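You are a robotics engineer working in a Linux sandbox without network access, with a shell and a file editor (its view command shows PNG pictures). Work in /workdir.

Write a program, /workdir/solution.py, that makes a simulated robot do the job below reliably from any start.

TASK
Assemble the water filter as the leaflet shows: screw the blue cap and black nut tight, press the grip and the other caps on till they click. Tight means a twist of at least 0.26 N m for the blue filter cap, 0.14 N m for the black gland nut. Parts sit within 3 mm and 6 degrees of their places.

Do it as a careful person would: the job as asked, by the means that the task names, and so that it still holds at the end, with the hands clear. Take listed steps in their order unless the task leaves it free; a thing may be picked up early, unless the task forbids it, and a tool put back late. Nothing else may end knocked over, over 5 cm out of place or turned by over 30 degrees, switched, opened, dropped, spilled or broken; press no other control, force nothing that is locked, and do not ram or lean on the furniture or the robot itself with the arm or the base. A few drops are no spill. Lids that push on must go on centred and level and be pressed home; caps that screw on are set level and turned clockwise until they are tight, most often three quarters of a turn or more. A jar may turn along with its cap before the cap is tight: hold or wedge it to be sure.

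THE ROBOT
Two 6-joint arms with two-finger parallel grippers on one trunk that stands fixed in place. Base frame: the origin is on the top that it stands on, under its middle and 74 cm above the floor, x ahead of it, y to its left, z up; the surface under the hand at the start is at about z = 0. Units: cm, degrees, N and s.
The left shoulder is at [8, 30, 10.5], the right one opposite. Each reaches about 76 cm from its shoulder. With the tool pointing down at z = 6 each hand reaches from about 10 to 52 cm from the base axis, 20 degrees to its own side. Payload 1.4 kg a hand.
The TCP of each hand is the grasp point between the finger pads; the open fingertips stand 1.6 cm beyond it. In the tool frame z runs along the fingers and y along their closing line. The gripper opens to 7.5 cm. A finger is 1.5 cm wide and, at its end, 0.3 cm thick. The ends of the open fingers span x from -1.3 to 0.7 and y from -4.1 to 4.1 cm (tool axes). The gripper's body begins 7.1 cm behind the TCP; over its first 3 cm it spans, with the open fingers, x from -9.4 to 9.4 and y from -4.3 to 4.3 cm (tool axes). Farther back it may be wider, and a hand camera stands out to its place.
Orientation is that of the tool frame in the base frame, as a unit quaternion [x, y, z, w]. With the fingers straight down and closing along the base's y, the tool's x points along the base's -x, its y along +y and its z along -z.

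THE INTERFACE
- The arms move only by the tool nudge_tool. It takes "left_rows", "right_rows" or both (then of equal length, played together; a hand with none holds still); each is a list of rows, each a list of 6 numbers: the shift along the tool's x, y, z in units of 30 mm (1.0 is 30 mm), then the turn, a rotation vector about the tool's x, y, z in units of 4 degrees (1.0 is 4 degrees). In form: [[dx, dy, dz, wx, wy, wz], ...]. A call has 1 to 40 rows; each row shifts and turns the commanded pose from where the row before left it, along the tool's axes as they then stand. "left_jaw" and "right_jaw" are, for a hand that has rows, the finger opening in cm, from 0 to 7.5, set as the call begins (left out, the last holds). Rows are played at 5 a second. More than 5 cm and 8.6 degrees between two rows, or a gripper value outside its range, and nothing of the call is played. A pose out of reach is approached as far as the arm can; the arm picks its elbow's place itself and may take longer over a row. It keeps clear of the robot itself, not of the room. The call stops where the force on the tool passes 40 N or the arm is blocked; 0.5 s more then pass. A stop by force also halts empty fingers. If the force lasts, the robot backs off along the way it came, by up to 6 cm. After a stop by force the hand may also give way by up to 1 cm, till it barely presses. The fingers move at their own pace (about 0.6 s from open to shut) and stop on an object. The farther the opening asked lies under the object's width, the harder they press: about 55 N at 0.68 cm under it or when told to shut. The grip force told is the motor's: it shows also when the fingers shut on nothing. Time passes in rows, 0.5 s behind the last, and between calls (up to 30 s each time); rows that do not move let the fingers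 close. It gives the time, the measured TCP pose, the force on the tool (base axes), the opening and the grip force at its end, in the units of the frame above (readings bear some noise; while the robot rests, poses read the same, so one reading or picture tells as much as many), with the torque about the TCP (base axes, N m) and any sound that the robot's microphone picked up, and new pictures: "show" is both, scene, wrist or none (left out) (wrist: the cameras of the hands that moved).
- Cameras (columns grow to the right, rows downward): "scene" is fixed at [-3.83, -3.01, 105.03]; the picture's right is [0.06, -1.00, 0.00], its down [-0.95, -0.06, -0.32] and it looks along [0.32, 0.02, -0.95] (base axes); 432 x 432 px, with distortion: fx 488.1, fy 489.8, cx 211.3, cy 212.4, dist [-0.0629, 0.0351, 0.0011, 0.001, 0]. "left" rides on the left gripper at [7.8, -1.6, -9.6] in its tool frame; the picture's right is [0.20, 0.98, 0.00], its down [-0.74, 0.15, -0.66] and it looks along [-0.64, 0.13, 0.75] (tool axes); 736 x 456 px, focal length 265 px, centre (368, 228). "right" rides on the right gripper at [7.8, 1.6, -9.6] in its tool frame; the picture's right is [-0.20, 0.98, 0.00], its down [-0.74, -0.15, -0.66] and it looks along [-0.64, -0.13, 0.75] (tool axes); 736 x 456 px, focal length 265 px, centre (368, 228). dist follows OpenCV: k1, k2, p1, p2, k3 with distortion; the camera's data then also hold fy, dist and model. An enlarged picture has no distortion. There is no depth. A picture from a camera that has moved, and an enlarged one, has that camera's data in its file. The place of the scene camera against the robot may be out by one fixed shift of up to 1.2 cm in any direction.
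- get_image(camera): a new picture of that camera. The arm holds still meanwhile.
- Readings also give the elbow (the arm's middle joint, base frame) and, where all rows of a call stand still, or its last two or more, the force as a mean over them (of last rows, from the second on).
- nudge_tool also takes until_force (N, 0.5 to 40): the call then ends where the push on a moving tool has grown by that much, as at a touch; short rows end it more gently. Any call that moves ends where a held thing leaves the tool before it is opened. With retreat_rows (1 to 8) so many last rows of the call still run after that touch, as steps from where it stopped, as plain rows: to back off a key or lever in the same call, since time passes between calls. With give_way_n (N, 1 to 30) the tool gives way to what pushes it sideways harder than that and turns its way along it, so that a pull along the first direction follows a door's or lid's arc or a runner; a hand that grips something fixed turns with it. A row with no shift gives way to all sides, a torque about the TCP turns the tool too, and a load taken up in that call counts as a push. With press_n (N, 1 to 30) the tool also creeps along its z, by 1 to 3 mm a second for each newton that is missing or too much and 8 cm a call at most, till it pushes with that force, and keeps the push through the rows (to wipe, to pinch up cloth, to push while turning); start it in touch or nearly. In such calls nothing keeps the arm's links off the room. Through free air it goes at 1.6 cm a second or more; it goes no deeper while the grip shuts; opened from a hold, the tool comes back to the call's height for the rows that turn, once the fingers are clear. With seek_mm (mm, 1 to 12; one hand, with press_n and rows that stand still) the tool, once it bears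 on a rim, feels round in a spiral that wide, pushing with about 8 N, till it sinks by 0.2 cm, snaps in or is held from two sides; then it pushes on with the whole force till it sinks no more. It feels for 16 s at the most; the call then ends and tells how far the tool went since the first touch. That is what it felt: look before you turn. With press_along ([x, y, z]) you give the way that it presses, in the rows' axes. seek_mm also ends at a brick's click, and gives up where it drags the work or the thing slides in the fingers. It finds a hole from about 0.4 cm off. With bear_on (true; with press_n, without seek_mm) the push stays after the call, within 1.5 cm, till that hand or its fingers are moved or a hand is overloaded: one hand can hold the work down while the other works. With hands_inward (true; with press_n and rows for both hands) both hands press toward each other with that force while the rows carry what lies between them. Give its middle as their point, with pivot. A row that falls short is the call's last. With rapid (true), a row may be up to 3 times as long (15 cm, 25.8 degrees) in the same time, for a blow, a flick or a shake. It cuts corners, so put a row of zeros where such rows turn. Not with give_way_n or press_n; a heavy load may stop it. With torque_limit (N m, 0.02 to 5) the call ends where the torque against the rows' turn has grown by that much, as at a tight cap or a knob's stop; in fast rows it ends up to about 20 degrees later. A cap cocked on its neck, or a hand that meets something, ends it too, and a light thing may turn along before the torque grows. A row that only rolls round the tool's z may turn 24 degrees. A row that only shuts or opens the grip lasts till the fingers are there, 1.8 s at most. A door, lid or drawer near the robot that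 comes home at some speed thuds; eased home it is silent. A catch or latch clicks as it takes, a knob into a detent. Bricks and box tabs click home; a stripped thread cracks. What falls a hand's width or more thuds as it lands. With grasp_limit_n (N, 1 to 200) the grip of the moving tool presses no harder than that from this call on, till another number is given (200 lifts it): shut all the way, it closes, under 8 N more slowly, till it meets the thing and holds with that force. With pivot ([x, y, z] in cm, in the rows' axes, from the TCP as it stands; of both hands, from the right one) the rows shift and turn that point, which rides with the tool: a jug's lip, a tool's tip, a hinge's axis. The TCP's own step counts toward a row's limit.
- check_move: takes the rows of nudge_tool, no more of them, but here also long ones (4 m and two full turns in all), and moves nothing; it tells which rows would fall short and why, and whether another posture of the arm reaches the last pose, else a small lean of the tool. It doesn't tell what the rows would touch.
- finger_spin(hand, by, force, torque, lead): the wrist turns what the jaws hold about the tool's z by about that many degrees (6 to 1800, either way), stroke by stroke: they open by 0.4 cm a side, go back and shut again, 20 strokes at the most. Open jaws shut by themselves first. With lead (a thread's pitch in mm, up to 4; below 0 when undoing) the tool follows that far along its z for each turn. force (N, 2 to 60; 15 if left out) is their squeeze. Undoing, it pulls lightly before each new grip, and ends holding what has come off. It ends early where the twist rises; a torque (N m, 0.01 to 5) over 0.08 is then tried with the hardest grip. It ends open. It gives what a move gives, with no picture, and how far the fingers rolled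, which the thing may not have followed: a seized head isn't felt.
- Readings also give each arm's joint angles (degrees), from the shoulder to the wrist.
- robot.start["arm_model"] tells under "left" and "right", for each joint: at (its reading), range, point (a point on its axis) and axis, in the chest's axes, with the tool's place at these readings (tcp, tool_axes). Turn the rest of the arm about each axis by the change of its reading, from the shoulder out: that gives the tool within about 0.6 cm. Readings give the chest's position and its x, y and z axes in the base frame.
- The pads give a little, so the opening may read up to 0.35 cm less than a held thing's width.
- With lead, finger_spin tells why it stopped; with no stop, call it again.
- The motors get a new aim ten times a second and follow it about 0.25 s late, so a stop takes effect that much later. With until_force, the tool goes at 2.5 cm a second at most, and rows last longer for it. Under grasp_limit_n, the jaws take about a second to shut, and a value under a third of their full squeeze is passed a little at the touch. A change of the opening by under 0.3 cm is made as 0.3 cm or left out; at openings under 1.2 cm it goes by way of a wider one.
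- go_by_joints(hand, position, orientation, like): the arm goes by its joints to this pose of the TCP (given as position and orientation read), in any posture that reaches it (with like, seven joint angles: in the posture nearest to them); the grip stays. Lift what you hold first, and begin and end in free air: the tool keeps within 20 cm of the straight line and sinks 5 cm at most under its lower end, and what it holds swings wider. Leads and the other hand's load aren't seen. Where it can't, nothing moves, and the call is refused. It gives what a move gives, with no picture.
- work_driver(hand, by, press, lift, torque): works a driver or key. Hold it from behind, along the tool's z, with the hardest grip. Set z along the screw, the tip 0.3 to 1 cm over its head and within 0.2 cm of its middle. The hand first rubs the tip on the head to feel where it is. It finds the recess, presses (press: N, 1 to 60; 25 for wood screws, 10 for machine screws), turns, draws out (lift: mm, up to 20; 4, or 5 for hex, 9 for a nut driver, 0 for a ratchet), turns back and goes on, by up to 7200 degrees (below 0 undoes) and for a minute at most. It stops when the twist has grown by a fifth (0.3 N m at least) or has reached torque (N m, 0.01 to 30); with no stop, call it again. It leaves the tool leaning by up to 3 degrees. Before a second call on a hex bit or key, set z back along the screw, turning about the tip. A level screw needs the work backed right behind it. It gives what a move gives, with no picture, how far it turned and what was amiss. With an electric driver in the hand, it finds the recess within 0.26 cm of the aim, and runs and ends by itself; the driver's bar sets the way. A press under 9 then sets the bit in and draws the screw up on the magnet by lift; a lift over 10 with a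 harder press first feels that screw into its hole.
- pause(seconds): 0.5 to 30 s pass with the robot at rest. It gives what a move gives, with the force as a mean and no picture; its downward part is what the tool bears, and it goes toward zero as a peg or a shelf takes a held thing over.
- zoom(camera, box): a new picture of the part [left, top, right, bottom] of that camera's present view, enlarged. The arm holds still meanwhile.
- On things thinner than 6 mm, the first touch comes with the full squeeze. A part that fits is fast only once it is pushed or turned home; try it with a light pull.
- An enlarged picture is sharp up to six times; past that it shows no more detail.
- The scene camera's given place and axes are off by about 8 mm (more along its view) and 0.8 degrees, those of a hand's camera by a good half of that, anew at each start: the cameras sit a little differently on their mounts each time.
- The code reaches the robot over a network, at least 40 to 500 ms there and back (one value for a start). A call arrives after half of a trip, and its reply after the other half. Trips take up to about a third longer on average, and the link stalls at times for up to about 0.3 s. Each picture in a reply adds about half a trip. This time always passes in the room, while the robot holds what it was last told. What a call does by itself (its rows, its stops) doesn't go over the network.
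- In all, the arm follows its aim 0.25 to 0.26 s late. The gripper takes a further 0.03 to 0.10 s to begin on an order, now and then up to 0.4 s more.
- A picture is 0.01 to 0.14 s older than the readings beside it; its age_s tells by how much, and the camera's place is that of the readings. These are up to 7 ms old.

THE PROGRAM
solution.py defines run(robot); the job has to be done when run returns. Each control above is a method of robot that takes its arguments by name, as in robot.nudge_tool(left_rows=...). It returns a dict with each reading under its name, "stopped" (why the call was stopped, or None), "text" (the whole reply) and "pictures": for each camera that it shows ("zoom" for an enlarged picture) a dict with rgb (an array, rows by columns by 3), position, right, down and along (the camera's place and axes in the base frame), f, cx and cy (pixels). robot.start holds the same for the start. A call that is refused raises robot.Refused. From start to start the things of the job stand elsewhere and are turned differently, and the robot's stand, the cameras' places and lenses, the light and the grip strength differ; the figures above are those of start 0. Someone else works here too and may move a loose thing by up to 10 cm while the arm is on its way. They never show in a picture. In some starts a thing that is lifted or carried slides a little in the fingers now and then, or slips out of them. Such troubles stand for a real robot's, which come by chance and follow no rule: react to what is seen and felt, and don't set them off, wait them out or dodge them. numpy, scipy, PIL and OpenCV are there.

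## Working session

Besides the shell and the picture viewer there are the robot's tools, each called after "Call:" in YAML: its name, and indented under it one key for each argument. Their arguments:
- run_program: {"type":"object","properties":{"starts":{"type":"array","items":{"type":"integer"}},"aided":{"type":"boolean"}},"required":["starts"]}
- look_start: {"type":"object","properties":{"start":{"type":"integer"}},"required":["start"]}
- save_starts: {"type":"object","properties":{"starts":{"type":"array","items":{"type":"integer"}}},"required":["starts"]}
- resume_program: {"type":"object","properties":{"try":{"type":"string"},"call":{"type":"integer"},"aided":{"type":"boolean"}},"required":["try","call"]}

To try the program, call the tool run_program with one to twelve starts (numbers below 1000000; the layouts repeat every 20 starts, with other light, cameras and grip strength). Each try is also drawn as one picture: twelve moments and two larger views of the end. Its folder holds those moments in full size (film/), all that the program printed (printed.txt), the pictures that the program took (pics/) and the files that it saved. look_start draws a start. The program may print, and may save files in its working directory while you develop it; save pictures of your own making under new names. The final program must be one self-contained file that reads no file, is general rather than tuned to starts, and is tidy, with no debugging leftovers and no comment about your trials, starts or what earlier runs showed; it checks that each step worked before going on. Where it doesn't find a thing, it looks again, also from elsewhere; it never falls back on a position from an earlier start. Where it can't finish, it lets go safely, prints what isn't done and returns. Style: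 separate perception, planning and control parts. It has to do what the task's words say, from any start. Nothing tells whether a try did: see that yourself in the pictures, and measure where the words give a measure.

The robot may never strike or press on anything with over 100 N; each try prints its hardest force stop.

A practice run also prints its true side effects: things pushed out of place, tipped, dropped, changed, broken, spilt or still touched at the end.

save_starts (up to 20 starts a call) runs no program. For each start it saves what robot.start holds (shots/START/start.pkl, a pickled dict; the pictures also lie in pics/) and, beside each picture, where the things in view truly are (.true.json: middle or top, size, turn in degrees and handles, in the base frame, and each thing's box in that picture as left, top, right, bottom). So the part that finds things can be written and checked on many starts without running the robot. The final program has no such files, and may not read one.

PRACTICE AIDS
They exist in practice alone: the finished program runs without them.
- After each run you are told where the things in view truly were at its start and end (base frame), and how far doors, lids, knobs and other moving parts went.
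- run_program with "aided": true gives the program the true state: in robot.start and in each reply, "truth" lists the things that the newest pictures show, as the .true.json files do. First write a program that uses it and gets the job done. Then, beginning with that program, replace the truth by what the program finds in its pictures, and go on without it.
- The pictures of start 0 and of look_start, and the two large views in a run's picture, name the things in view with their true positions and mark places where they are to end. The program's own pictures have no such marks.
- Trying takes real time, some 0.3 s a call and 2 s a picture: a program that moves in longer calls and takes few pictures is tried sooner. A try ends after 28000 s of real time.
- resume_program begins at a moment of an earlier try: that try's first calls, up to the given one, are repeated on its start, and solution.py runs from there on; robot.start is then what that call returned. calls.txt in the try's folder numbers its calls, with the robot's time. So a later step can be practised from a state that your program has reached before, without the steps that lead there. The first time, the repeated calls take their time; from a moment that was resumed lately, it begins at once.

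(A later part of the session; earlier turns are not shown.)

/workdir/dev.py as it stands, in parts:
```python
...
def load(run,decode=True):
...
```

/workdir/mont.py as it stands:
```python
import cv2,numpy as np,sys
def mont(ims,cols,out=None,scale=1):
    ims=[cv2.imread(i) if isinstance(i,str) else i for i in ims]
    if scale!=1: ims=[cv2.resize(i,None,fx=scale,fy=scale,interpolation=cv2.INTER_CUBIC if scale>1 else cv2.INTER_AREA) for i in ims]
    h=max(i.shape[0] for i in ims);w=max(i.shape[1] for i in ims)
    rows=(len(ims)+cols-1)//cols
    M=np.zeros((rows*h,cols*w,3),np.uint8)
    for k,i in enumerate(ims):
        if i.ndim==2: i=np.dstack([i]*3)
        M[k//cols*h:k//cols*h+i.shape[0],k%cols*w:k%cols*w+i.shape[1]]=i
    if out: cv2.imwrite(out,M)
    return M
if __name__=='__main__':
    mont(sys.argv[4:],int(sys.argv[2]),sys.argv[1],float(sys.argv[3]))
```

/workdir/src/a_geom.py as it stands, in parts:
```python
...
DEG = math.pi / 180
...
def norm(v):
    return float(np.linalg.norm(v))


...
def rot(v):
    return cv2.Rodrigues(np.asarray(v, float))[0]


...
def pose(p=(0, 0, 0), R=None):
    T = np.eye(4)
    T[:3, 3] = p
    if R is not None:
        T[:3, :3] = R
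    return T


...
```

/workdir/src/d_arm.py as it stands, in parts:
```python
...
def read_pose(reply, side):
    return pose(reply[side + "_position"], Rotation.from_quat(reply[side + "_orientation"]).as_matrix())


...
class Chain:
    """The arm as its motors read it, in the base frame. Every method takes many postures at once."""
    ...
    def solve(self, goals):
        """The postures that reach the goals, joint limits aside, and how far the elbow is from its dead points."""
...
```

View /workdir/v/a.png

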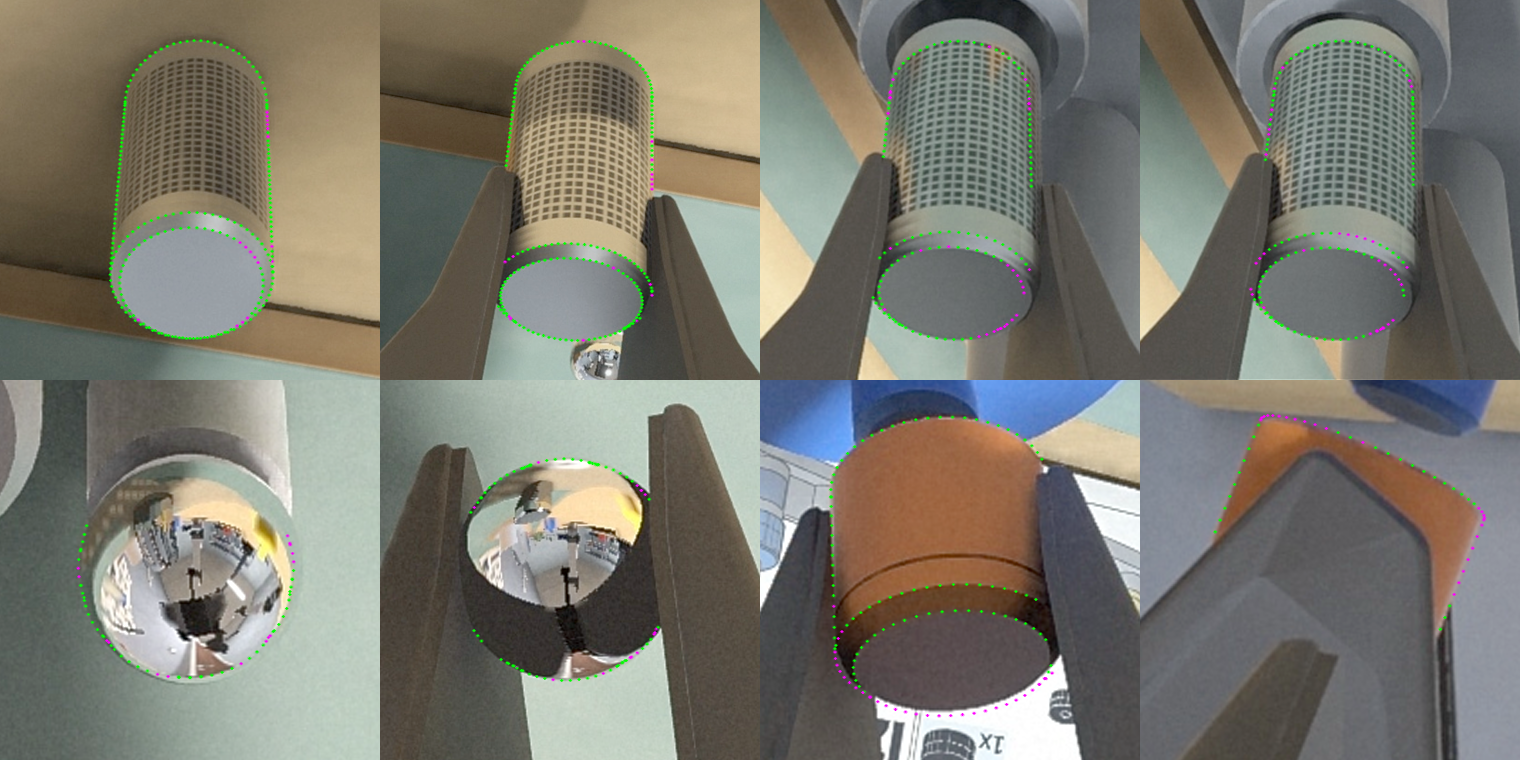

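```bash
cd /workdir && cat > t11.py <<'E'
from dev import *
import matplotlib
E
cat > t11.py <<'E'
from dev import *
ims=[]
for run,side in(('010_start1','right'),('017_start1','left'),('017_start41','right')):
    L=load(run,False); ch=Chain(L[0][2],side); A=None; D=[]
    for i,(n,kw,r) in enumerate(L):
        if not isinstance(r,dict) or side+'_position' not in r: continue
        T=read_pose(r,side); q=ch.solve(T[None])[0][0]
        if A is None: A=T; qp=q; qa0=q; continue
        if r['stopped']: break
        if n=='nudge_tool' and side+'_rows' in kw:
            qs=[qa0]
            for row in kw[side+'_rows']: A=A@pose(np.array(row[:3])*3,rot(np.array(row[3:])*4*DEG)); qs.append(ch.solve(A[None])[0][0])
            qa=qs[-1]; D.append((i,(qa-q)/DEG,(qa-qs[max(0,len(qs)-3)])/DEG,(q-qp)/DEG,np.linalg.norm(r[side+'_force']))); qa0=qa
        qp=q
    if run=='010_start1':
        for d in D[4:34]: print(d[0],'lag',d[1],'cmd',d[2].round(1),'mv',d[3].round(1))
E
python t11.py
```

```text
15 lag [-0.11  0.24 -0.04 -0.35  0.06  0.11] cmd [0. 0. 0. 0. 0. 0.] mv [ 0.   0.2 -0.3  0.   0.   0.1]
18 lag [ 0.13 -0.11  0.46 -0.68  0.02 -0.02] cmd [-0.1  0.6  2.1 -2.8 -0.1  0. ] mv [-0.7  1.9  6.9 -9.  -0.2  0.1]
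19 lag [ 0.12 -0.2   0.24 -0.47 -0.1   0.  ] cmd [ 0.2 -0.4  0.6 -0.4 -0.1 -0.2] mv [ 0.2 -0.3  0.8 -0.6  0.1 -0.2]
20 lag [ 0.13 -0.11 -0.   -0.24 -0.17  0.05] cmd [-0.  -0.1 -0.2  0.2 -0.1  0. ] mv [-0.  -0.2  0.  -0.  -0.1 -0. ]
21 lag [-0.05 -0.05  0.06 -0.3  -0.28 -0.11] cmd [0. 0. 0. 0. 0. 0.] mv [ 0.2 -0.1 -0.1  0.1  0.1  0.2]
22 lag [ 0.02 -0.16 -0.07  0.01 -0.15 -0.05] cmd [-0.  -0.  -2.5  2.5 -0.  -0. ] mv [-0.1 -0.2 -6.3  6.5 -0.1 -0.1]
24 lag [ 0.09  0.   -0.11  0.17 -0.08 -0.18] cmd [ 1.3  1.3  0.5  4.1 -4.7 -2.9] mv [ 10.8   2.5 -21.6  17.  -15.9 -35.9]
28 lag [-0.04 -0.24  0.24 -0.6  -0.18 -0.11] cmd [ 0.4 -0.8  3.7 -3.   0.4  0.2] mv [ 0.5 -0.6  3.4 -2.5  0.5  0.3]
29 lag [-0.03 -0.41  0.45 -0.96 -0.24 -0.12] cmd [-0.2 -0.2  0.3 -0.5 -0.2 -0.1] mv [-0.2 -0.   0.1 -0.2 -0.1 -0.1]
30 lag [-0.06 -0.49  0.31 -0.81 -0.33 -0.01] cmd [ 0.  -0.2  0.2 -0.4 -0.1 -0. ] mv [ 0.  -0.1  0.4 -0.5  0.  -0.1]
33 lag [-0.11 -0.33  0.08 -0.59 -0.47 -0.13] cmd [-0.1 -0.6  2.8 -2.3 -0.1 -0.1] mv [-0.  -0.8  3.1 -2.5  0.1  0.1]
36 lag [-0.16 -0.34  0.14 -0.6  -0.51 -0.17] cmd [-0.  -0.4  2.8 -2.4 -0.  -0. ] mv [ 0.  -0.9  5.6 -4.7  0.   0. ]
39 lag [-0.03  0.03  0.08 -0.6  -0.19 -0.06] cmd [-0.2  0.5  3.4 -3.  -0.4 -0. ] mv [-0.3  0.2  3.4 -3.  -0.7 -0.1]
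42 lag [ 0.    0.34 -0.41 -0.17 -0.21 -0.2 ] cmd [-0.   0.2  2.3 -2.3  0.  -0. ] mv [-0.1 -0.1  5.2 -5.   0.1  0.1]
45 lag [-0.03  0.12 -0.18 -0.3  -0.14  0.02] cmd [0. 0. 0. 0. 0. 0.] mv [ 0.   0.2 -0.2  0.1 -0.1 -0.2]
46 lag [ 0.03 -0.04 -0.33  0.48 -0.3  -0.28] cmd [-0.3 -0.9 -5.6  6.6 -0.1 -0.3] mv [-0.3 -0.8 -5.4  5.8  0.   0. ]
49 lag [ 0.02 -0.27 -0.    0.05  0.2   0.2 ] cmd [-6.9 -1.   2.1 -2.2  1.6  3.3] mv [-32.5  -4.7   9.9  -9.9   7.2  14.8]
50 lag [ 0.05 -0.19 -0.06  0.16  0.21  0.24] cmd [0. 0. 0. 0. 0. 0.] mv [-0.  -0.1  0.1 -0.1 -0.  -0. ]
53 lag [ 0.23  0.14  0.07 -0.22  0.14  0.38] cmd [-0.1  1.   2.3 -3.4  0.1  0.1] mv [-0.4  2.   6.3 -8.7  0.3  0.2]
54 lag [ 0.06  0.05  0.22 -0.36 -0.06  0.4 ] cmd [ 0.2  0.3  0.2 -0.4 -0.1  0.2] mv [ 0.3  0.4  0.  -0.3  0.1  0.2]
55 lag [-0.01  0.06  0.05 -0.21 -0.12  0.22] cmd [0. 0. 0. 0. 0. 0.] mv [ 0.1 -0.   0.2 -0.2  0.1  0.2]
56 lag [-0.13 -0.22 -0.15  0.27 -0.18  0.11] cmd [-0.  -0.1 -2.5  2.5 -0.  -0. ] mv [ 0.1 -0.1 -6.2  6.3  0.   0.1]
58 lag [ 0.08  0.17 -0.26  0.53  0.12 -0.15] cmd [ 1.9  5.2 -2.1  4.7  4.  -0.5] mv [ 30.6   2.8 -26.5  24.9 -15.1 -25.1]
61 lag [ 0.03 -0.15 -0.1  -0.15  0.15 -0.09] cmd [-0.1 -1.4  4.8 -3.3  0.2 -0.2] mv [-0.  -1.1  4.7 -2.6  0.2 -0.3]
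62 lag [ 0.   -0.22 -0.02 -0.3   0.13  0.1 ] cmd [ 0.1 -0.2  0.1 -0.7  0.2  0.2] mv [ 0.1 -0.1  0.  -0.5  0.2 -0. ]
65 lag [-0.1  -0.03 -0.08 -0.01  0.01  0.07] cmd [ 0.   0.6 -0.8  0.6  0.2 -0. ] mv [ 0.1  0.4 -0.8  0.3  0.3 -0. ]
66 lag [ 0.04  0.01  0.01 -0.17 -0.04  0.06] cmd [-0.1  0.1  0.   0.2 -0.2 -0. ] mv [-0.3  0.1 -0.1  0.3 -0.1 -0. ]
67 lag [-0.03 -0.02  0.1  -0.24 -0.17 -0.04] cmd [ 0.1  0.   0.1 -0.2 -0.1 -0. ] mv [ 0.2  0.1  0.  -0.1  0.1  0.1]
70 lag [-0.08  0.07 -0.25 -0.13 -0.13  0.03] cmd [ 0.1 -0.7  3.3 -2.5  0.1  0.1] mv [ 0.2 -0.8  3.6 -2.6  0.   0. ]
73 lag [ 0.26 -0.22  0.1  -0.45  0.27  0.08] cmd [ 0.1 -0.5  3.  -2.5  0.1  0. ] mv [-0.2 -0.9  5.8 -4.8 -0.2  0. ]
```

```bash
cd /workdir && python - <<'E'
from dev import *
ims=[]
for s in range(20):
    st=pickle.load(open(f'shots/{s}/start.pkl','rb')); p=st['pictures']['scene']
    if s<8: print(s,p['position'],p['along'],p['right'],p['f'],p['dist'])
    ims.append(p['rgb'][:,:,::-1])
mont(ims,5,'v/a.png',.72)
E
```

```text
0 [ -3.83  -3.01 105.03] [ 0.32  0.02 -0.95] [ 0.06 -1.    0.  ] 488.1 [-0.06  0.04  0.    0.    0.  ]
1 [-38.17  67.14 106.96] [ 0.5  -0.5  -0.71] [-0.71 -0.7   0.  ] 542.5 [-0.06  0.04  0.    0.    0.  ]
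2 [-15.16  64.61 104.53] [ 0.34 -0.59 -0.74] [-0.87 -0.5   0.  ] 542.5 [-0.06  0.04  0.    0.    0.  ]
3 [-13.42 -63.19 117.98] [ 0.37  0.43 -0.83] [ 0.76 -0.65  0.  ] 542.5 [-0.06  0.04  0.    0.    0.  ]
4 [-34.65  74.58  94.73] [ 0.51 -0.6  -0.61] [-0.77 -0.64  0.  ] 542.5 [-0.06  0.04  0.    0.    0.  ]
5 [ -2.18  65.33 113.22] [ 0.21 -0.58 -0.78] [-0.94 -0.34  0.  ] 542.5 [-0.06  0.04  0.    0.    0.  ]
6 [-37.11  78.56  89.92] [ 0.51 -0.63 -0.58] [-0.78 -0.63  0.  ] 542.5 [-0.06  0.04  0.    0.    0.  ]
7 [-46.77 141.69  81.97] [ 0.46 -0.79 -0.4 ] [-0.86 -0.51  0.  ] 542.5 [-0.06  0.04  0.    0.    0.  ]
```

View /workdir/v/a.png

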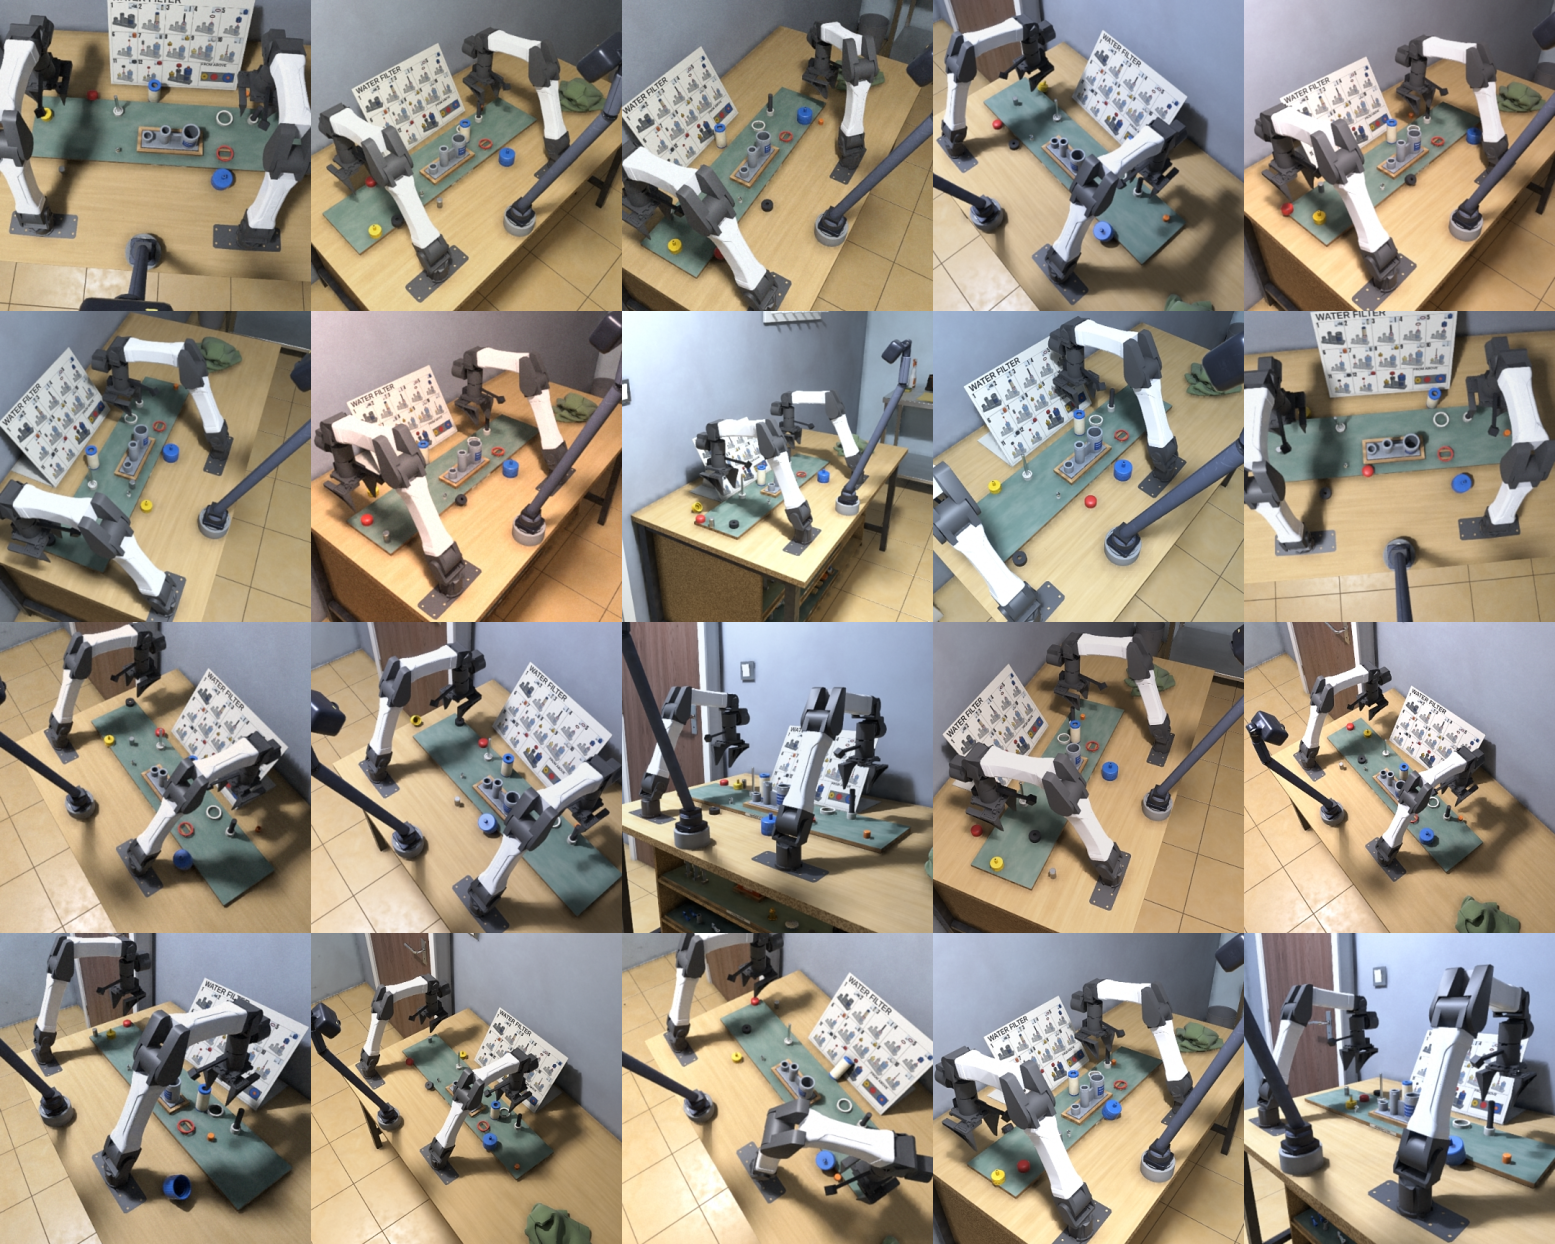

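```bash
cd /workdir && wc -l src/*.py *.py
```

```text
   243 src/a_geom.py
   136 src/b_shapes.py
   223 src/c_vision.py
   179 src/d_arm.py
   162 src/e_motion.py
    34 src/f_look.py
    94 src/g_grasp.py
   142 src/h_eyes.py
    67 src/i_moves.py
    84 src/j_skills.py
    46 ba.py
     7 build.py
    32 dev.py
    67 devhook.py
    22 fitbody.py
    37 fitfing.py
    45 fitparts.py
    15 fitrail.py
    35 gen1.py
    38 gen2.py
    31 kin.py
     9 l8.py
    16 m1.py
    16 m2.py
    22 m3.py
    68 m4.py
    75 m_collect.py
    14 mont.py
    25 sc.py
  1513 solution.py
    35 t1.py
    21 t10.py
    16 t11.py
    12 t2.py
    24 t3.py
     9 t4.py
    20 t5.py
     8 t6.py
    18 t7.py
    17 t8.py
    24 t9.py
     6 tr.py
  3707 total
```

```bash
cd /workdir && cat src/a_geom.py src/b_shapes.py
```

```text
import math

import cv2
import numpy as np
from scipy.sparse.csgraph import dijkstra
from scipy.spatial import ConvexHull
from scipy.spatial.transform import Rotation

# =====================================================================================================================
# GEOMETRY (cm and radians; a pose is a 4 x 4 matrix)
# =====================================================================================================================

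X, Y, UP = np.eye(3)
DEG = math.pi / 180


def unit(v):
    v = np.asarray(v, float)
    return v / np.maximum(np.linalg.norm(v, axis=-1, keepdims=True), 1e-12)


def norm(v):
    return float(np.linalg.norm(v))


def angle(a, b):
    return math.acos(float(np.clip(unit(a) @ unit(b), -1, 1)))


def rot(v):
    return cv2.Rodrigues(np.asarray(v, float))[0]


def rotvec(R):
    return Rotation.from_matrix(R).as_rotvec()


def swing(a, b):
    """The shortest turn that takes direction a to direction b, as a rotation vector."""
    axis = np.cross(a, b)
    if norm(axis) < 1e-9:
        axis = np.cross(a, X if abs(unit(a)[0]) < 0.9 else Y)
    return unit(axis) * angle(a, b)


def pose(p=(0, 0, 0), R=None):
    T = np.eye(4)
    T[:3, 3] = p
    if R is not None:
        T[:3, :3] = R
    return T


def axis_pose(p, axis):
    return pose(p, rot(swing(UP, axis)))


def inv(T):
    return pose(-T[:3, :3].T @ T[:3, 3], T[:3, :3].T)


def apply(T, points):
    return np.asarray(points, float) @ T[:3, :3].T + T[:3, 3]


def shifted(T, by):
    return pose(T[:3, 3] + by, T[:3, :3])


def twisted(T, twist, about):
    """T shifted by twist[:3] and turned by twist[3:] about a point."""
    R = rot(twist[3:])
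    return pose(R @ (T[:3, 3] - about) + about + twist[:3], R @ T[:3, :3])


def twist_between(A, B, about=None):
    """The twist that takes pose A to pose B."""
    about = A[:3, 3] if about is None else about
    return np.r_[apply(B @ inv(A), about) - about, rotvec(B[:3, :3] @ A[:3, :3].T)]


def spread(shift, turn):
    """A covariance of a twist, from standard deviations in cm and degrees."""
    return np.diag(np.r_[np.broadcast_to(shift, 3), np.broadcast_to(turn, 3) * DEG] ** 2)


def frame_change(R):
    return np.kron(np.eye(2), R)


def lever(offset):
    """Turns a twist about a point into the same twist about the point that lies `offset` farther."""
    M = np.eye(6)
    M[:3, 3:] = np.cross(np.eye(3), offset).T
    return M


OTHER, GREEN, WOOD, GREY, DARK, BLUE, RED, ORANGE, YELLOW, CREAM = range(10)


class Lathe:
    """A solid of revolution about an upright axis, given by its profile [(radius, height), ...]."""

    def __init__(self, colour, profile, at=(0, 0)):
        self.profile = np.array(profile, float)
        self.colours = np.broadcast_to(colour, len(profile) - 1)
        self.at = np.r_[at, 0.0]
        self.radius = self.profile[:, 0].max()
        self.low, self.high = self.profile[:, 1].min(), self.profile[:, 1].max()
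        self.centre = self.at + UP * (self.low + self.high) / 2
        self.bound = math.hypot(self.radius, (self.high - self.low) / 2)

    def hit(self, eye, rays):
        """How far each ray goes till it meets the solid, and the colour there."""
        ex, ey, ez = eye - self.at
        dx, dy, dz = rays.T
        (r0, z0), (r1, z1) = self.profile[:-1].T[:, :, None], self.profile[1:].T[:, :, None]
        flat = np.abs(z1 - z0) < 1e-6
        slope = (r1 - r0) / np.where(flat, 1, z1 - z0)
        ra, rb = r0 + slope * (ez - z0), slope * dz
        a, b, c = dx * dx + dy * dy - rb * rb, ex * dx + ey * dy - ra * rb, ex * ex + ey * ey - ra * ra
        with np.errstate(divide="ignore", invalid="ignore"):
            root = np.sqrt(b * b - a * c)
            both = np.stack([(-b - root) / a, (-b + root) / a])
            side = np.where((both > 0) & ((ez + both * dz - z0) * (ez + both * dz - z1) <= 0), both, np.inf).min(0)
            s = (z0 - ez) / dz
            r = np.hypot(ex + s * dx, ey + s * dy)
            far = np.where(flat, np.where((s > 0) & ((r - r0) * (r - r1) <= 0), s, np.inf), side)
        return far.min(0), self.colours[far.argmin(0)]

    def edges(self, eye, step):
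        """Points and tangents of the circles and side lines, and whether each shows only as an outline."""
        out = []
        e = eye - self.at
        bearing, reach = math.atan2(e[1], e[0]), math.hypot(e[0], e[1])
        along = unit(np.diff(self.profile, axis=0))
        for k, (r, z) in enumerate(self.profile):
            if r > 0 and not (k and k == len(along) and np.allclose(self.profile[0], (r, z))):
                n = int(np.clip(2 * math.pi * r / step, 12, 90))
                a = (np.arange(n) + 0.5) * 2 * math.pi / n + bearing
                smooth = 0 < k < len(along) and along[k - 1] @ along[k] > 0.8 and self.colours[k - 1] == self.colours[k]
                out.append((np.c_[r * np.cos(a), r * np.sin(a), np.full(n, z)], np.c_[-np.sin(a), np.cos(a), 0 * a],
                            np.full(n, smooth)))
        for (r0, z0), (r1, z1) in zip(self.profile[:-1], self.profile[1:]):
            apex = r0 + (r1 - r0) * (e[2] - z0) / (z1 - z0) if z1 > z0 + 1e-6 else math.inf
            if abs(apex) < reach:
                n = int(np.clip(math.hypot(r1 - r0, z1 - z0) / step, 1, 40))
                s = (np.arange(n)[:, None] + 0.5) / n
                for sign in (1, -1):
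                    a = bearing + sign * math.acos(apex / reach)
                    p0, p1 = (np.array([r * math.cos(a), r * math.sin(a), z]) for r, z in ((r0, z0), (r1, z1)))
                    out.append((p0 + s * (p1 - p0), np.tile(unit(p1 - p0), (n, 1)), np.zeros(n, bool)))
        points, tangents, smooth = (np.concatenate(c) for c in zip(*out))
        return points + self.at, tangents, smooth

    def balls(self, size=0.5):
        """Balls (x, y, z, radius) that line the cylinder that holds the solid."""
        r = self.radius - 0.7 * size
        a = np.linspace(0, 2 * math.pi, max(1, round(4 * r) + 4 * (r > 0.2)), endpoint=False)
        levels = np.linspace(self.low + 0.7 * size, self.high - 0.7 * size, 2 + int((self.high - self.low) / 2.5))
        return np.array([(r * math.cos(b), r * math.sin(b), z, size) for z in levels for b in a])

    def gap(self, points):
        """Distance to the cylinder that holds the solid (below 0 inside)."""
        q = points - self.centre
        d = np.stack([np.hypot(q[..., 0], q[..., 1]) - self.radius, np.abs(q[..., 2]) - (self.high - self.low) / 2])
        return np.linalg.norm(np.maximum(d, 0), axis=0) + np.minimum(d.max(0), 0)


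class Hull:
    """A convex solid, given by its corners."""

    def __init__(self, colour, corners, top=None):
        self.corners = np.array(corners, float)
        self.centre = self.corners.mean(0)
        self.bound = np.linalg.norm(self.corners - self.centre, axis=1).max()
        hull = ConvexHull(self.corners)
        self.planes = np.unique(hull.equations.round(6), axis=0)
        self.colours = np.where(self.planes[:, 2] > 0.99, colour if top is None else top, colour)
        self.lines = []
        for i, (face, neighbours) in enumerate(zip(hull.simplices, hull.neighbors)):
            for k, j in enumerate(neighbours):
                bend = hull.equations[i, :3] @ hull.equations[j, :3]
                if j > i and bend < 0.9999:
                    self.lines.append((*self.corners[np.delete(face, k)], bend > 0.8))

    def hit(self, eye, rays):
        height = (self.planes[:, :3] @ eye + self.planes[:, 3])[:, None]
        rate = self.planes[:, :3] @ rays.T
        with np.errstate(divide="ignore", invalid="ignore"):
            s = -height / rate
        enter, leave = np.where(rate < 0, s, -np.inf), np.where(rate >= 0, s, np.inf).min(0)
        far = enter.max(0)
        return np.where((far < leave) & (far > 0), far, np.inf), self.colours[enter.argmax(0)]

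    def edges(self, eye, step):
        out = []
        for p0, p1, smooth in self.lines:
            n = int(np.clip(norm(p1 - p0) / (1.5 * step), 1, 70))
            out.append((p0 + (np.arange(n)[:, None] + 0.5) / n * (p1 - p0), np.tile(unit(p1 - p0), (n, 1)),
                        np.full(n, smooth)))
        return tuple(np.concatenate(c) for c in zip(*out))

    def gap(self, points):
        return (points @ self.planes[:, :3].T + self.planes[:, 3]).max(-1)


def box(colour, xs, ys, zs, top=None):
    return Hull(colour, [(x, y, z) for x in xs for y in ys for z in zs], top)


def tube(colour, inner, outer, low, high, at=(0, 0)):
    return Lathe(colour, [(outer, low), (outer, high), (inner, high), (inner, low)], at)


class Thing:
    """Solids that move together."""

    def __init__(self, solids, T=None):
        self.solids = solids
        self.T = np.eye(4) if T is None else T

    def at(self, T):
        return Thing(self.solids, T)

    def gap(self, points):
        local = apply(inv(self.T), points)
        return np.min([solid.gap(local) for solid in self.solids], axis=0)


def cast(things, eye, rays):
    """For each ray: how far it goes, the colour that it meets, and the index of the thing."""
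    far, colour, which = np.full(len(rays), np.inf), np.zeros(len(rays), int), np.full(len(rays), -1)
    for k, thing in enumerate(things):
        e, d = apply(inv(thing.T), eye), rays @ thing.T[:3, :3]
        for solid in thing.solids:
            to = solid.centre - e
            near = np.flatnonzero(to @ to - np.maximum(d @ to, 0) ** 2 < solid.bound ** 2 + 1e-6)
            if len(near):
                s, c = solid.hit(e, d[near])
                first = s < far[near]
                far[near[first]], colour[near[first]], which[near[first]] = s[first], c[first], k
    return far, colour, which
from src.a_geom import *  # DEV
# =====================================================================================================================
# SHAPES: the fixtures, the parts and the hand. The work frame has its origin on the table under the pump body's middle.
# =====================================================================================================================

BOARD_TOP, FLOOR, RIM, INLET_RIM = 1.5, 3.3, 11.0, 6.1
BIG, PUMP, INLET = (0, -5.6), (0, 1.8), (0, 7.0)
CORE_STAND, PISTON_STAND, BALL_STAND, GASKET_STAND, EMPTY_STAND = (9, -26), (9, 17), (-4, 16), (-3, -17), (9, -17)


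def socket(inner, outer, low, high, at):
    return Lathe(GREY, [(outer, low), (outer, high - 0.03), (inner + 0.12, high), (inner, high - 0.12), (inner, low)], at)


def nest_side(corners):
    return Hull(WOOD, [(x, y, z) for x, y, top in corners for z in (BOARD_TOP, top)])


NEST = ((4.07, 10.07, 2.9), (3.06, 9.06, 2.9), (2.83, 8.85, 2.5))
TABLE = Thing([box(WOOD, (-60, 45), (-90, 75), (-3, 0))])
BOARD = Thing([box(WOOD, (-7.5, 13.5), (-44, 44), (0, BOARD_TOP), GREEN)]
              + [nest_side([(s * x, t * y, z) for x, y, z in NEST for t in (1, -1)]) for s in (1, -1)]
              + [nest_side([(t * x, s * y, z) for x, y, z in NEST for t in (1, -1)]) for s in (1, -1)]
              + [socket(2.05, 2.6, BOARD_TOP, 2.65, EMPTY_STAND), socket(0.96, 1.5, BOARD_TOP, 3.46, CORE_STAND),
                 socket(1.06, 1.56, BOARD_TOP, 3.02, PISTON_STAND),
                 Lathe(GREY, [(0.66, BOARD_TOP), (0.66, 2.57), (0.3, 2.57)], BALL_STAND)]
              + [box(WOOD, np.add(GASKET_STAND[0], xs), np.add(GASKET_STAND[1], (-2.25, 2.25)), (BOARD_TOP, 2.3))
                 for xs in ((-1.65, -0.9), (0.9, 1.65))])
BODY = Thing([Hull(GREY, [(s * x, t * y, z) for x, y, z in ((2.78, 8.77, BOARD_TOP), (2.78, 8.77, 3.05), (2.6, 8.6, FLOOR))
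                          for s in (1, -1) for t in (1, -1)]),
              box(GREY, (-0.4, 0.4), (-3.1, 0.3), (FLOOR, 8.08)), socket(2.04, 2.55, FLOOR, RIM, BIG),
              socket(1.05, 1.6, FLOOR, RIM, PUMP), socket(1.06, 1.6, FLOOR, INLET_RIM, INLET)])


def finger_section(z, thickness):
    back = 1.6 - z
    return [(x, y, z) for x in (0.62, -0.55 - 0.9 * back) for y in (0.041 * back - 0.02, thickness)]


FINGER = [np.array(finger_section(1.6, 0.26) + finger_section(-0.95, 0.66)),
          np.array(finger_section(-0.95, 0.66) + finger_section(-5.15, 2.35) + finger_section(-5.9, 2.35))]
PALM = box(DARK, (-9.4, 0.9), (-6.3, 6.3), (-10, -5.9))
FINGER_BALLS = [(x, y, z, r) for z, y, r, xs in (
    (1.42, 0.13, 0.2, (0.45, -0.45)), (0.9, 0.2, 0.25, (0.42, -0.3, -0.95)), (0.2, 0.29, 0.3, (0.36, -0.6, -1.5)),
    (-0.7, 0.4, 0.38, (0.28, -1, -2.2)), (-1.8, 0.62, 0.58, (0.1, -1.5, -2.9)), (-3.1, 0.9, 0.85, (-0.1, -2, -3.8)),
    (-4.9, 1.35, 1.3, (-0.4, -3, -5.5)), (-6, 1.35, 1.4, (-8.3,))) for x in xs]


def hand_solids(gap):
    return [Hull(DARK, (piece + (0, gap / 2, 0)) * (1, s, 1)) for s in (1, -1) for piece in FINGER]


def hand_balls(side, gap):
    """Balls (x, y, z, radius) in the tool frame that cover the wrist, the camera and the fingers."""
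    y = -1.6 if side == "left" else 1.6
    balls = [(-4.4, 0, z, 3.4) for z in (-18, -14.5, -11)] + [(-8, 0, -10, 2.4)]
    balls += [(8.7, 1.1 * y, -10.7, 2.9), (4.4, 0.7 * y, -11.5, 1.4), (1.2, 0.4 * y, -11.8, 1.4)]
    balls += [(x, y, -7.7, 2.2) for x in (-7.9, -4.4, -0.9) for y in (-3.3, 0, 3.3)]
    return np.array(balls + [(x, s * (gap / 2 + y), z, r) for s in (1, -1) for x, y, z, r in FINGER_BALLS], float)


def peg(radius, low, high, bevel):
    return [(0, low), (radius - bevel, low), (radius, low + bevel), (radius, high - bevel), (radius - bevel, high), (0, high)]


def spout(colour, radius, low, high):
    return Lathe([colour, colour, colour, GREY],
                 [(radius, low), (radius, high - 0.13), (radius - 0.13, high), (0.27, high), (0, high)])


class Part:
    """A part of the filter. Its own frame has the origin at its foot and z along its axis.

    It is gripped `grip_at` above its foot. Its foot comes in from the side at the height `over`, meets what takes it at
    `entry` and ends at `seat`. `onto` is the earlier part that takes it, if the body doesn't."""

    def __init__(self, name, colour, solids, grip_at, site, over, entry, seat, finish="slide", onto=None, stand=None,
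                 wall=None, twist=None):
        self.name, self.colour, self.solids, self.grip_at = name, colour, solids, grip_at
        self.site, self.over, self.entry, self.seat, self.finish, self.onto = site, over, entry, seat, finish, onto
        self.wall, self.twist = wall, twist
        self.height, self.radius = max(s.high for s in solids), max(s.radius for s in solids)
        self.width = wall or 2 * max(s.radius for s in solids if s.low <= grip_at <= s.high)
        self.T = None if stand is None else pose(stand)
        self.in_stand = stand is not None
        self.in_hand = None
        self.done = False
        self.balls = np.vstack([solid.balls() for solid in solids])
        self.corners = np.vstack([solid.balls(0.0)[:, :3] for solid in solids])

    def thing(self, T=None):
        return Thing(self.solids, self.T if T is None else T)

    def middle(self, T=None):
        return apply(self.T if T is None else T, UP * self.height / 2)

    def balls_in_hand(self):
        return np.c_[apply(self.in_hand, self.balls[:, :3]), self.balls[:, 3]]


def leaflet_parts():
    """The parts in the leaflet's order."""
    cartridge = Part("cartridge", BLUE, [Lathe(
        [BLUE, BLUE, BLUE, CREAM, BLUE, BLUE, BLUE, BLUE, CREAM],
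        [(0.94, 0), (1.86, 0), (1.97, 0.11), (1.97, 0.68), (1.97, 8.27), (1.97, 9.1), (1.06, 9.1), (0.94, 8.98), (0.94, 8.27),
         (0.94, 0)])], 7.6, BIG, RIM, RIM, FLOOR)
    core = Part("carbon core", DARK, [Lathe(DARK, peg(0.885, 0, 9.7, 0.12))], 8.1, BIG, 12.4, 12.4, 3.9, onto=cartridge,
                stand=(*CORE_STAND, BOARD_TOP))
    gasket = Part("gasket", RED, [Lathe(RED, [(2.06, 0), (2.5, 0), (2.5, 0.57), (2.14, 0.57), (2.06, 0.47), (2.06, 0)])],
                  0.58, BIG, 13.6, 12.4, RIM, onto=cartridge, stand=(*GASKET_STAND, 2.3), wall=0.5)
    blue = Part("blue cap", BLUE, [
        Lathe(BLUE, [(0, 3.6), (2.04, 3.6), (2.04, 1.6), (2.6, 1.6), (2.6, 0.1), (2.7, 0), (2.93, 0), (2.93, 3.96),
                     (2.73, 4.16), (0.59, 4.16)]), spout(BLUE, 0.59, 4.16, 6.17)],
        2.4, BIG, 13.6, 12.3, 10.05, "screw", twist=0.26)
    orange = Part("orange cap", ORANGE, [Lathe(ORANGE, [(0, 1.55), (0.65, 1.55), (0.65, 0.1), (0.75, 0), (0.99, 0),
                                                        (0.99, 1.74), (0.84, 1.89), (0, 1.89)])],
                  0.9, BIG, 16.2, 16.17, 14.65, "click", onto=blue)
    strainer = Part("strainer", GREY, [Lathe([GREY, OTHER, OTHER, GREY, GREY], peg(1.0, 0, 3.8, 0.12))], 2.6, INLET,
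                    INLET_RIM, INLET_RIM, FLOOR)
    yellow = Part("yellow cap", YELLOW, [
        Lathe(YELLOW, [(0, 1.87), (1.1, 1.87), (1.1, 0.89), (1.65, 0.89), (1.65, 0.1), (1.75, 0), (1.95, 0), (1.95, 2.15),
                       (1.8, 2.3), (0.48, 2.3)]), spout(YELLOW, 0.48, 2.3, 4.1)],
        1.2, INLET, 7.1, INLET_RIM, 5.2, "click")
    ball = Part("valve ball", GREY, [Lathe(OTHER, [(round(0.7 * math.sin(a), 4), 0.7 - 0.7 * math.cos(a))
                                                   for a in np.linspace(0, math.pi, 11)])],
                0.55, PUMP, RIM, RIM, FLOOR, stand=(*BALL_STAND, 2.4))
    piston = Part("piston", GREY, [Lathe(GREY, peg(1.0, 0, 1.22, 0.1)),
                                   Lathe([OTHER, GREY, GREY], [(0.5, 1.22), (0.5, 11.08), (0.38, 11.2), (0, 11.2)])],
                  8.5, PUMP, RIM, RIM, FLOOR + 1.4, stand=(*PISTON_STAND, BOARD_TOP))
    nut = Part("black nut", DARK, [Lathe(DARK, [(0.55, 1.8), (0.55, 1.05), (1.66, 1.05), (1.66, 0), (1.91, 0), (1.91, 1.8),
                                                (0.55, 1.8)])],
               0.9, PUMP, 15.9, 14.85, 10.0, "screw", onto=piston, twist=0.14)
    grip = Part("red grip", RED, [Lathe(RED, [(0, 1.25), (0.55, 1.25), (0.55, 0), (1.91, 0), (1.91, 1.58), (1.55, 2.04),
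                                              (0.78, 2.29), (0, 2.3)])],
                0.85, PUMP, 15.9, 15.9, 14.65, "click", onto=piston)
    return [cartridge, core, gasket, blue, orange, strainer, yellow, ball, piston, nut, grip]
```

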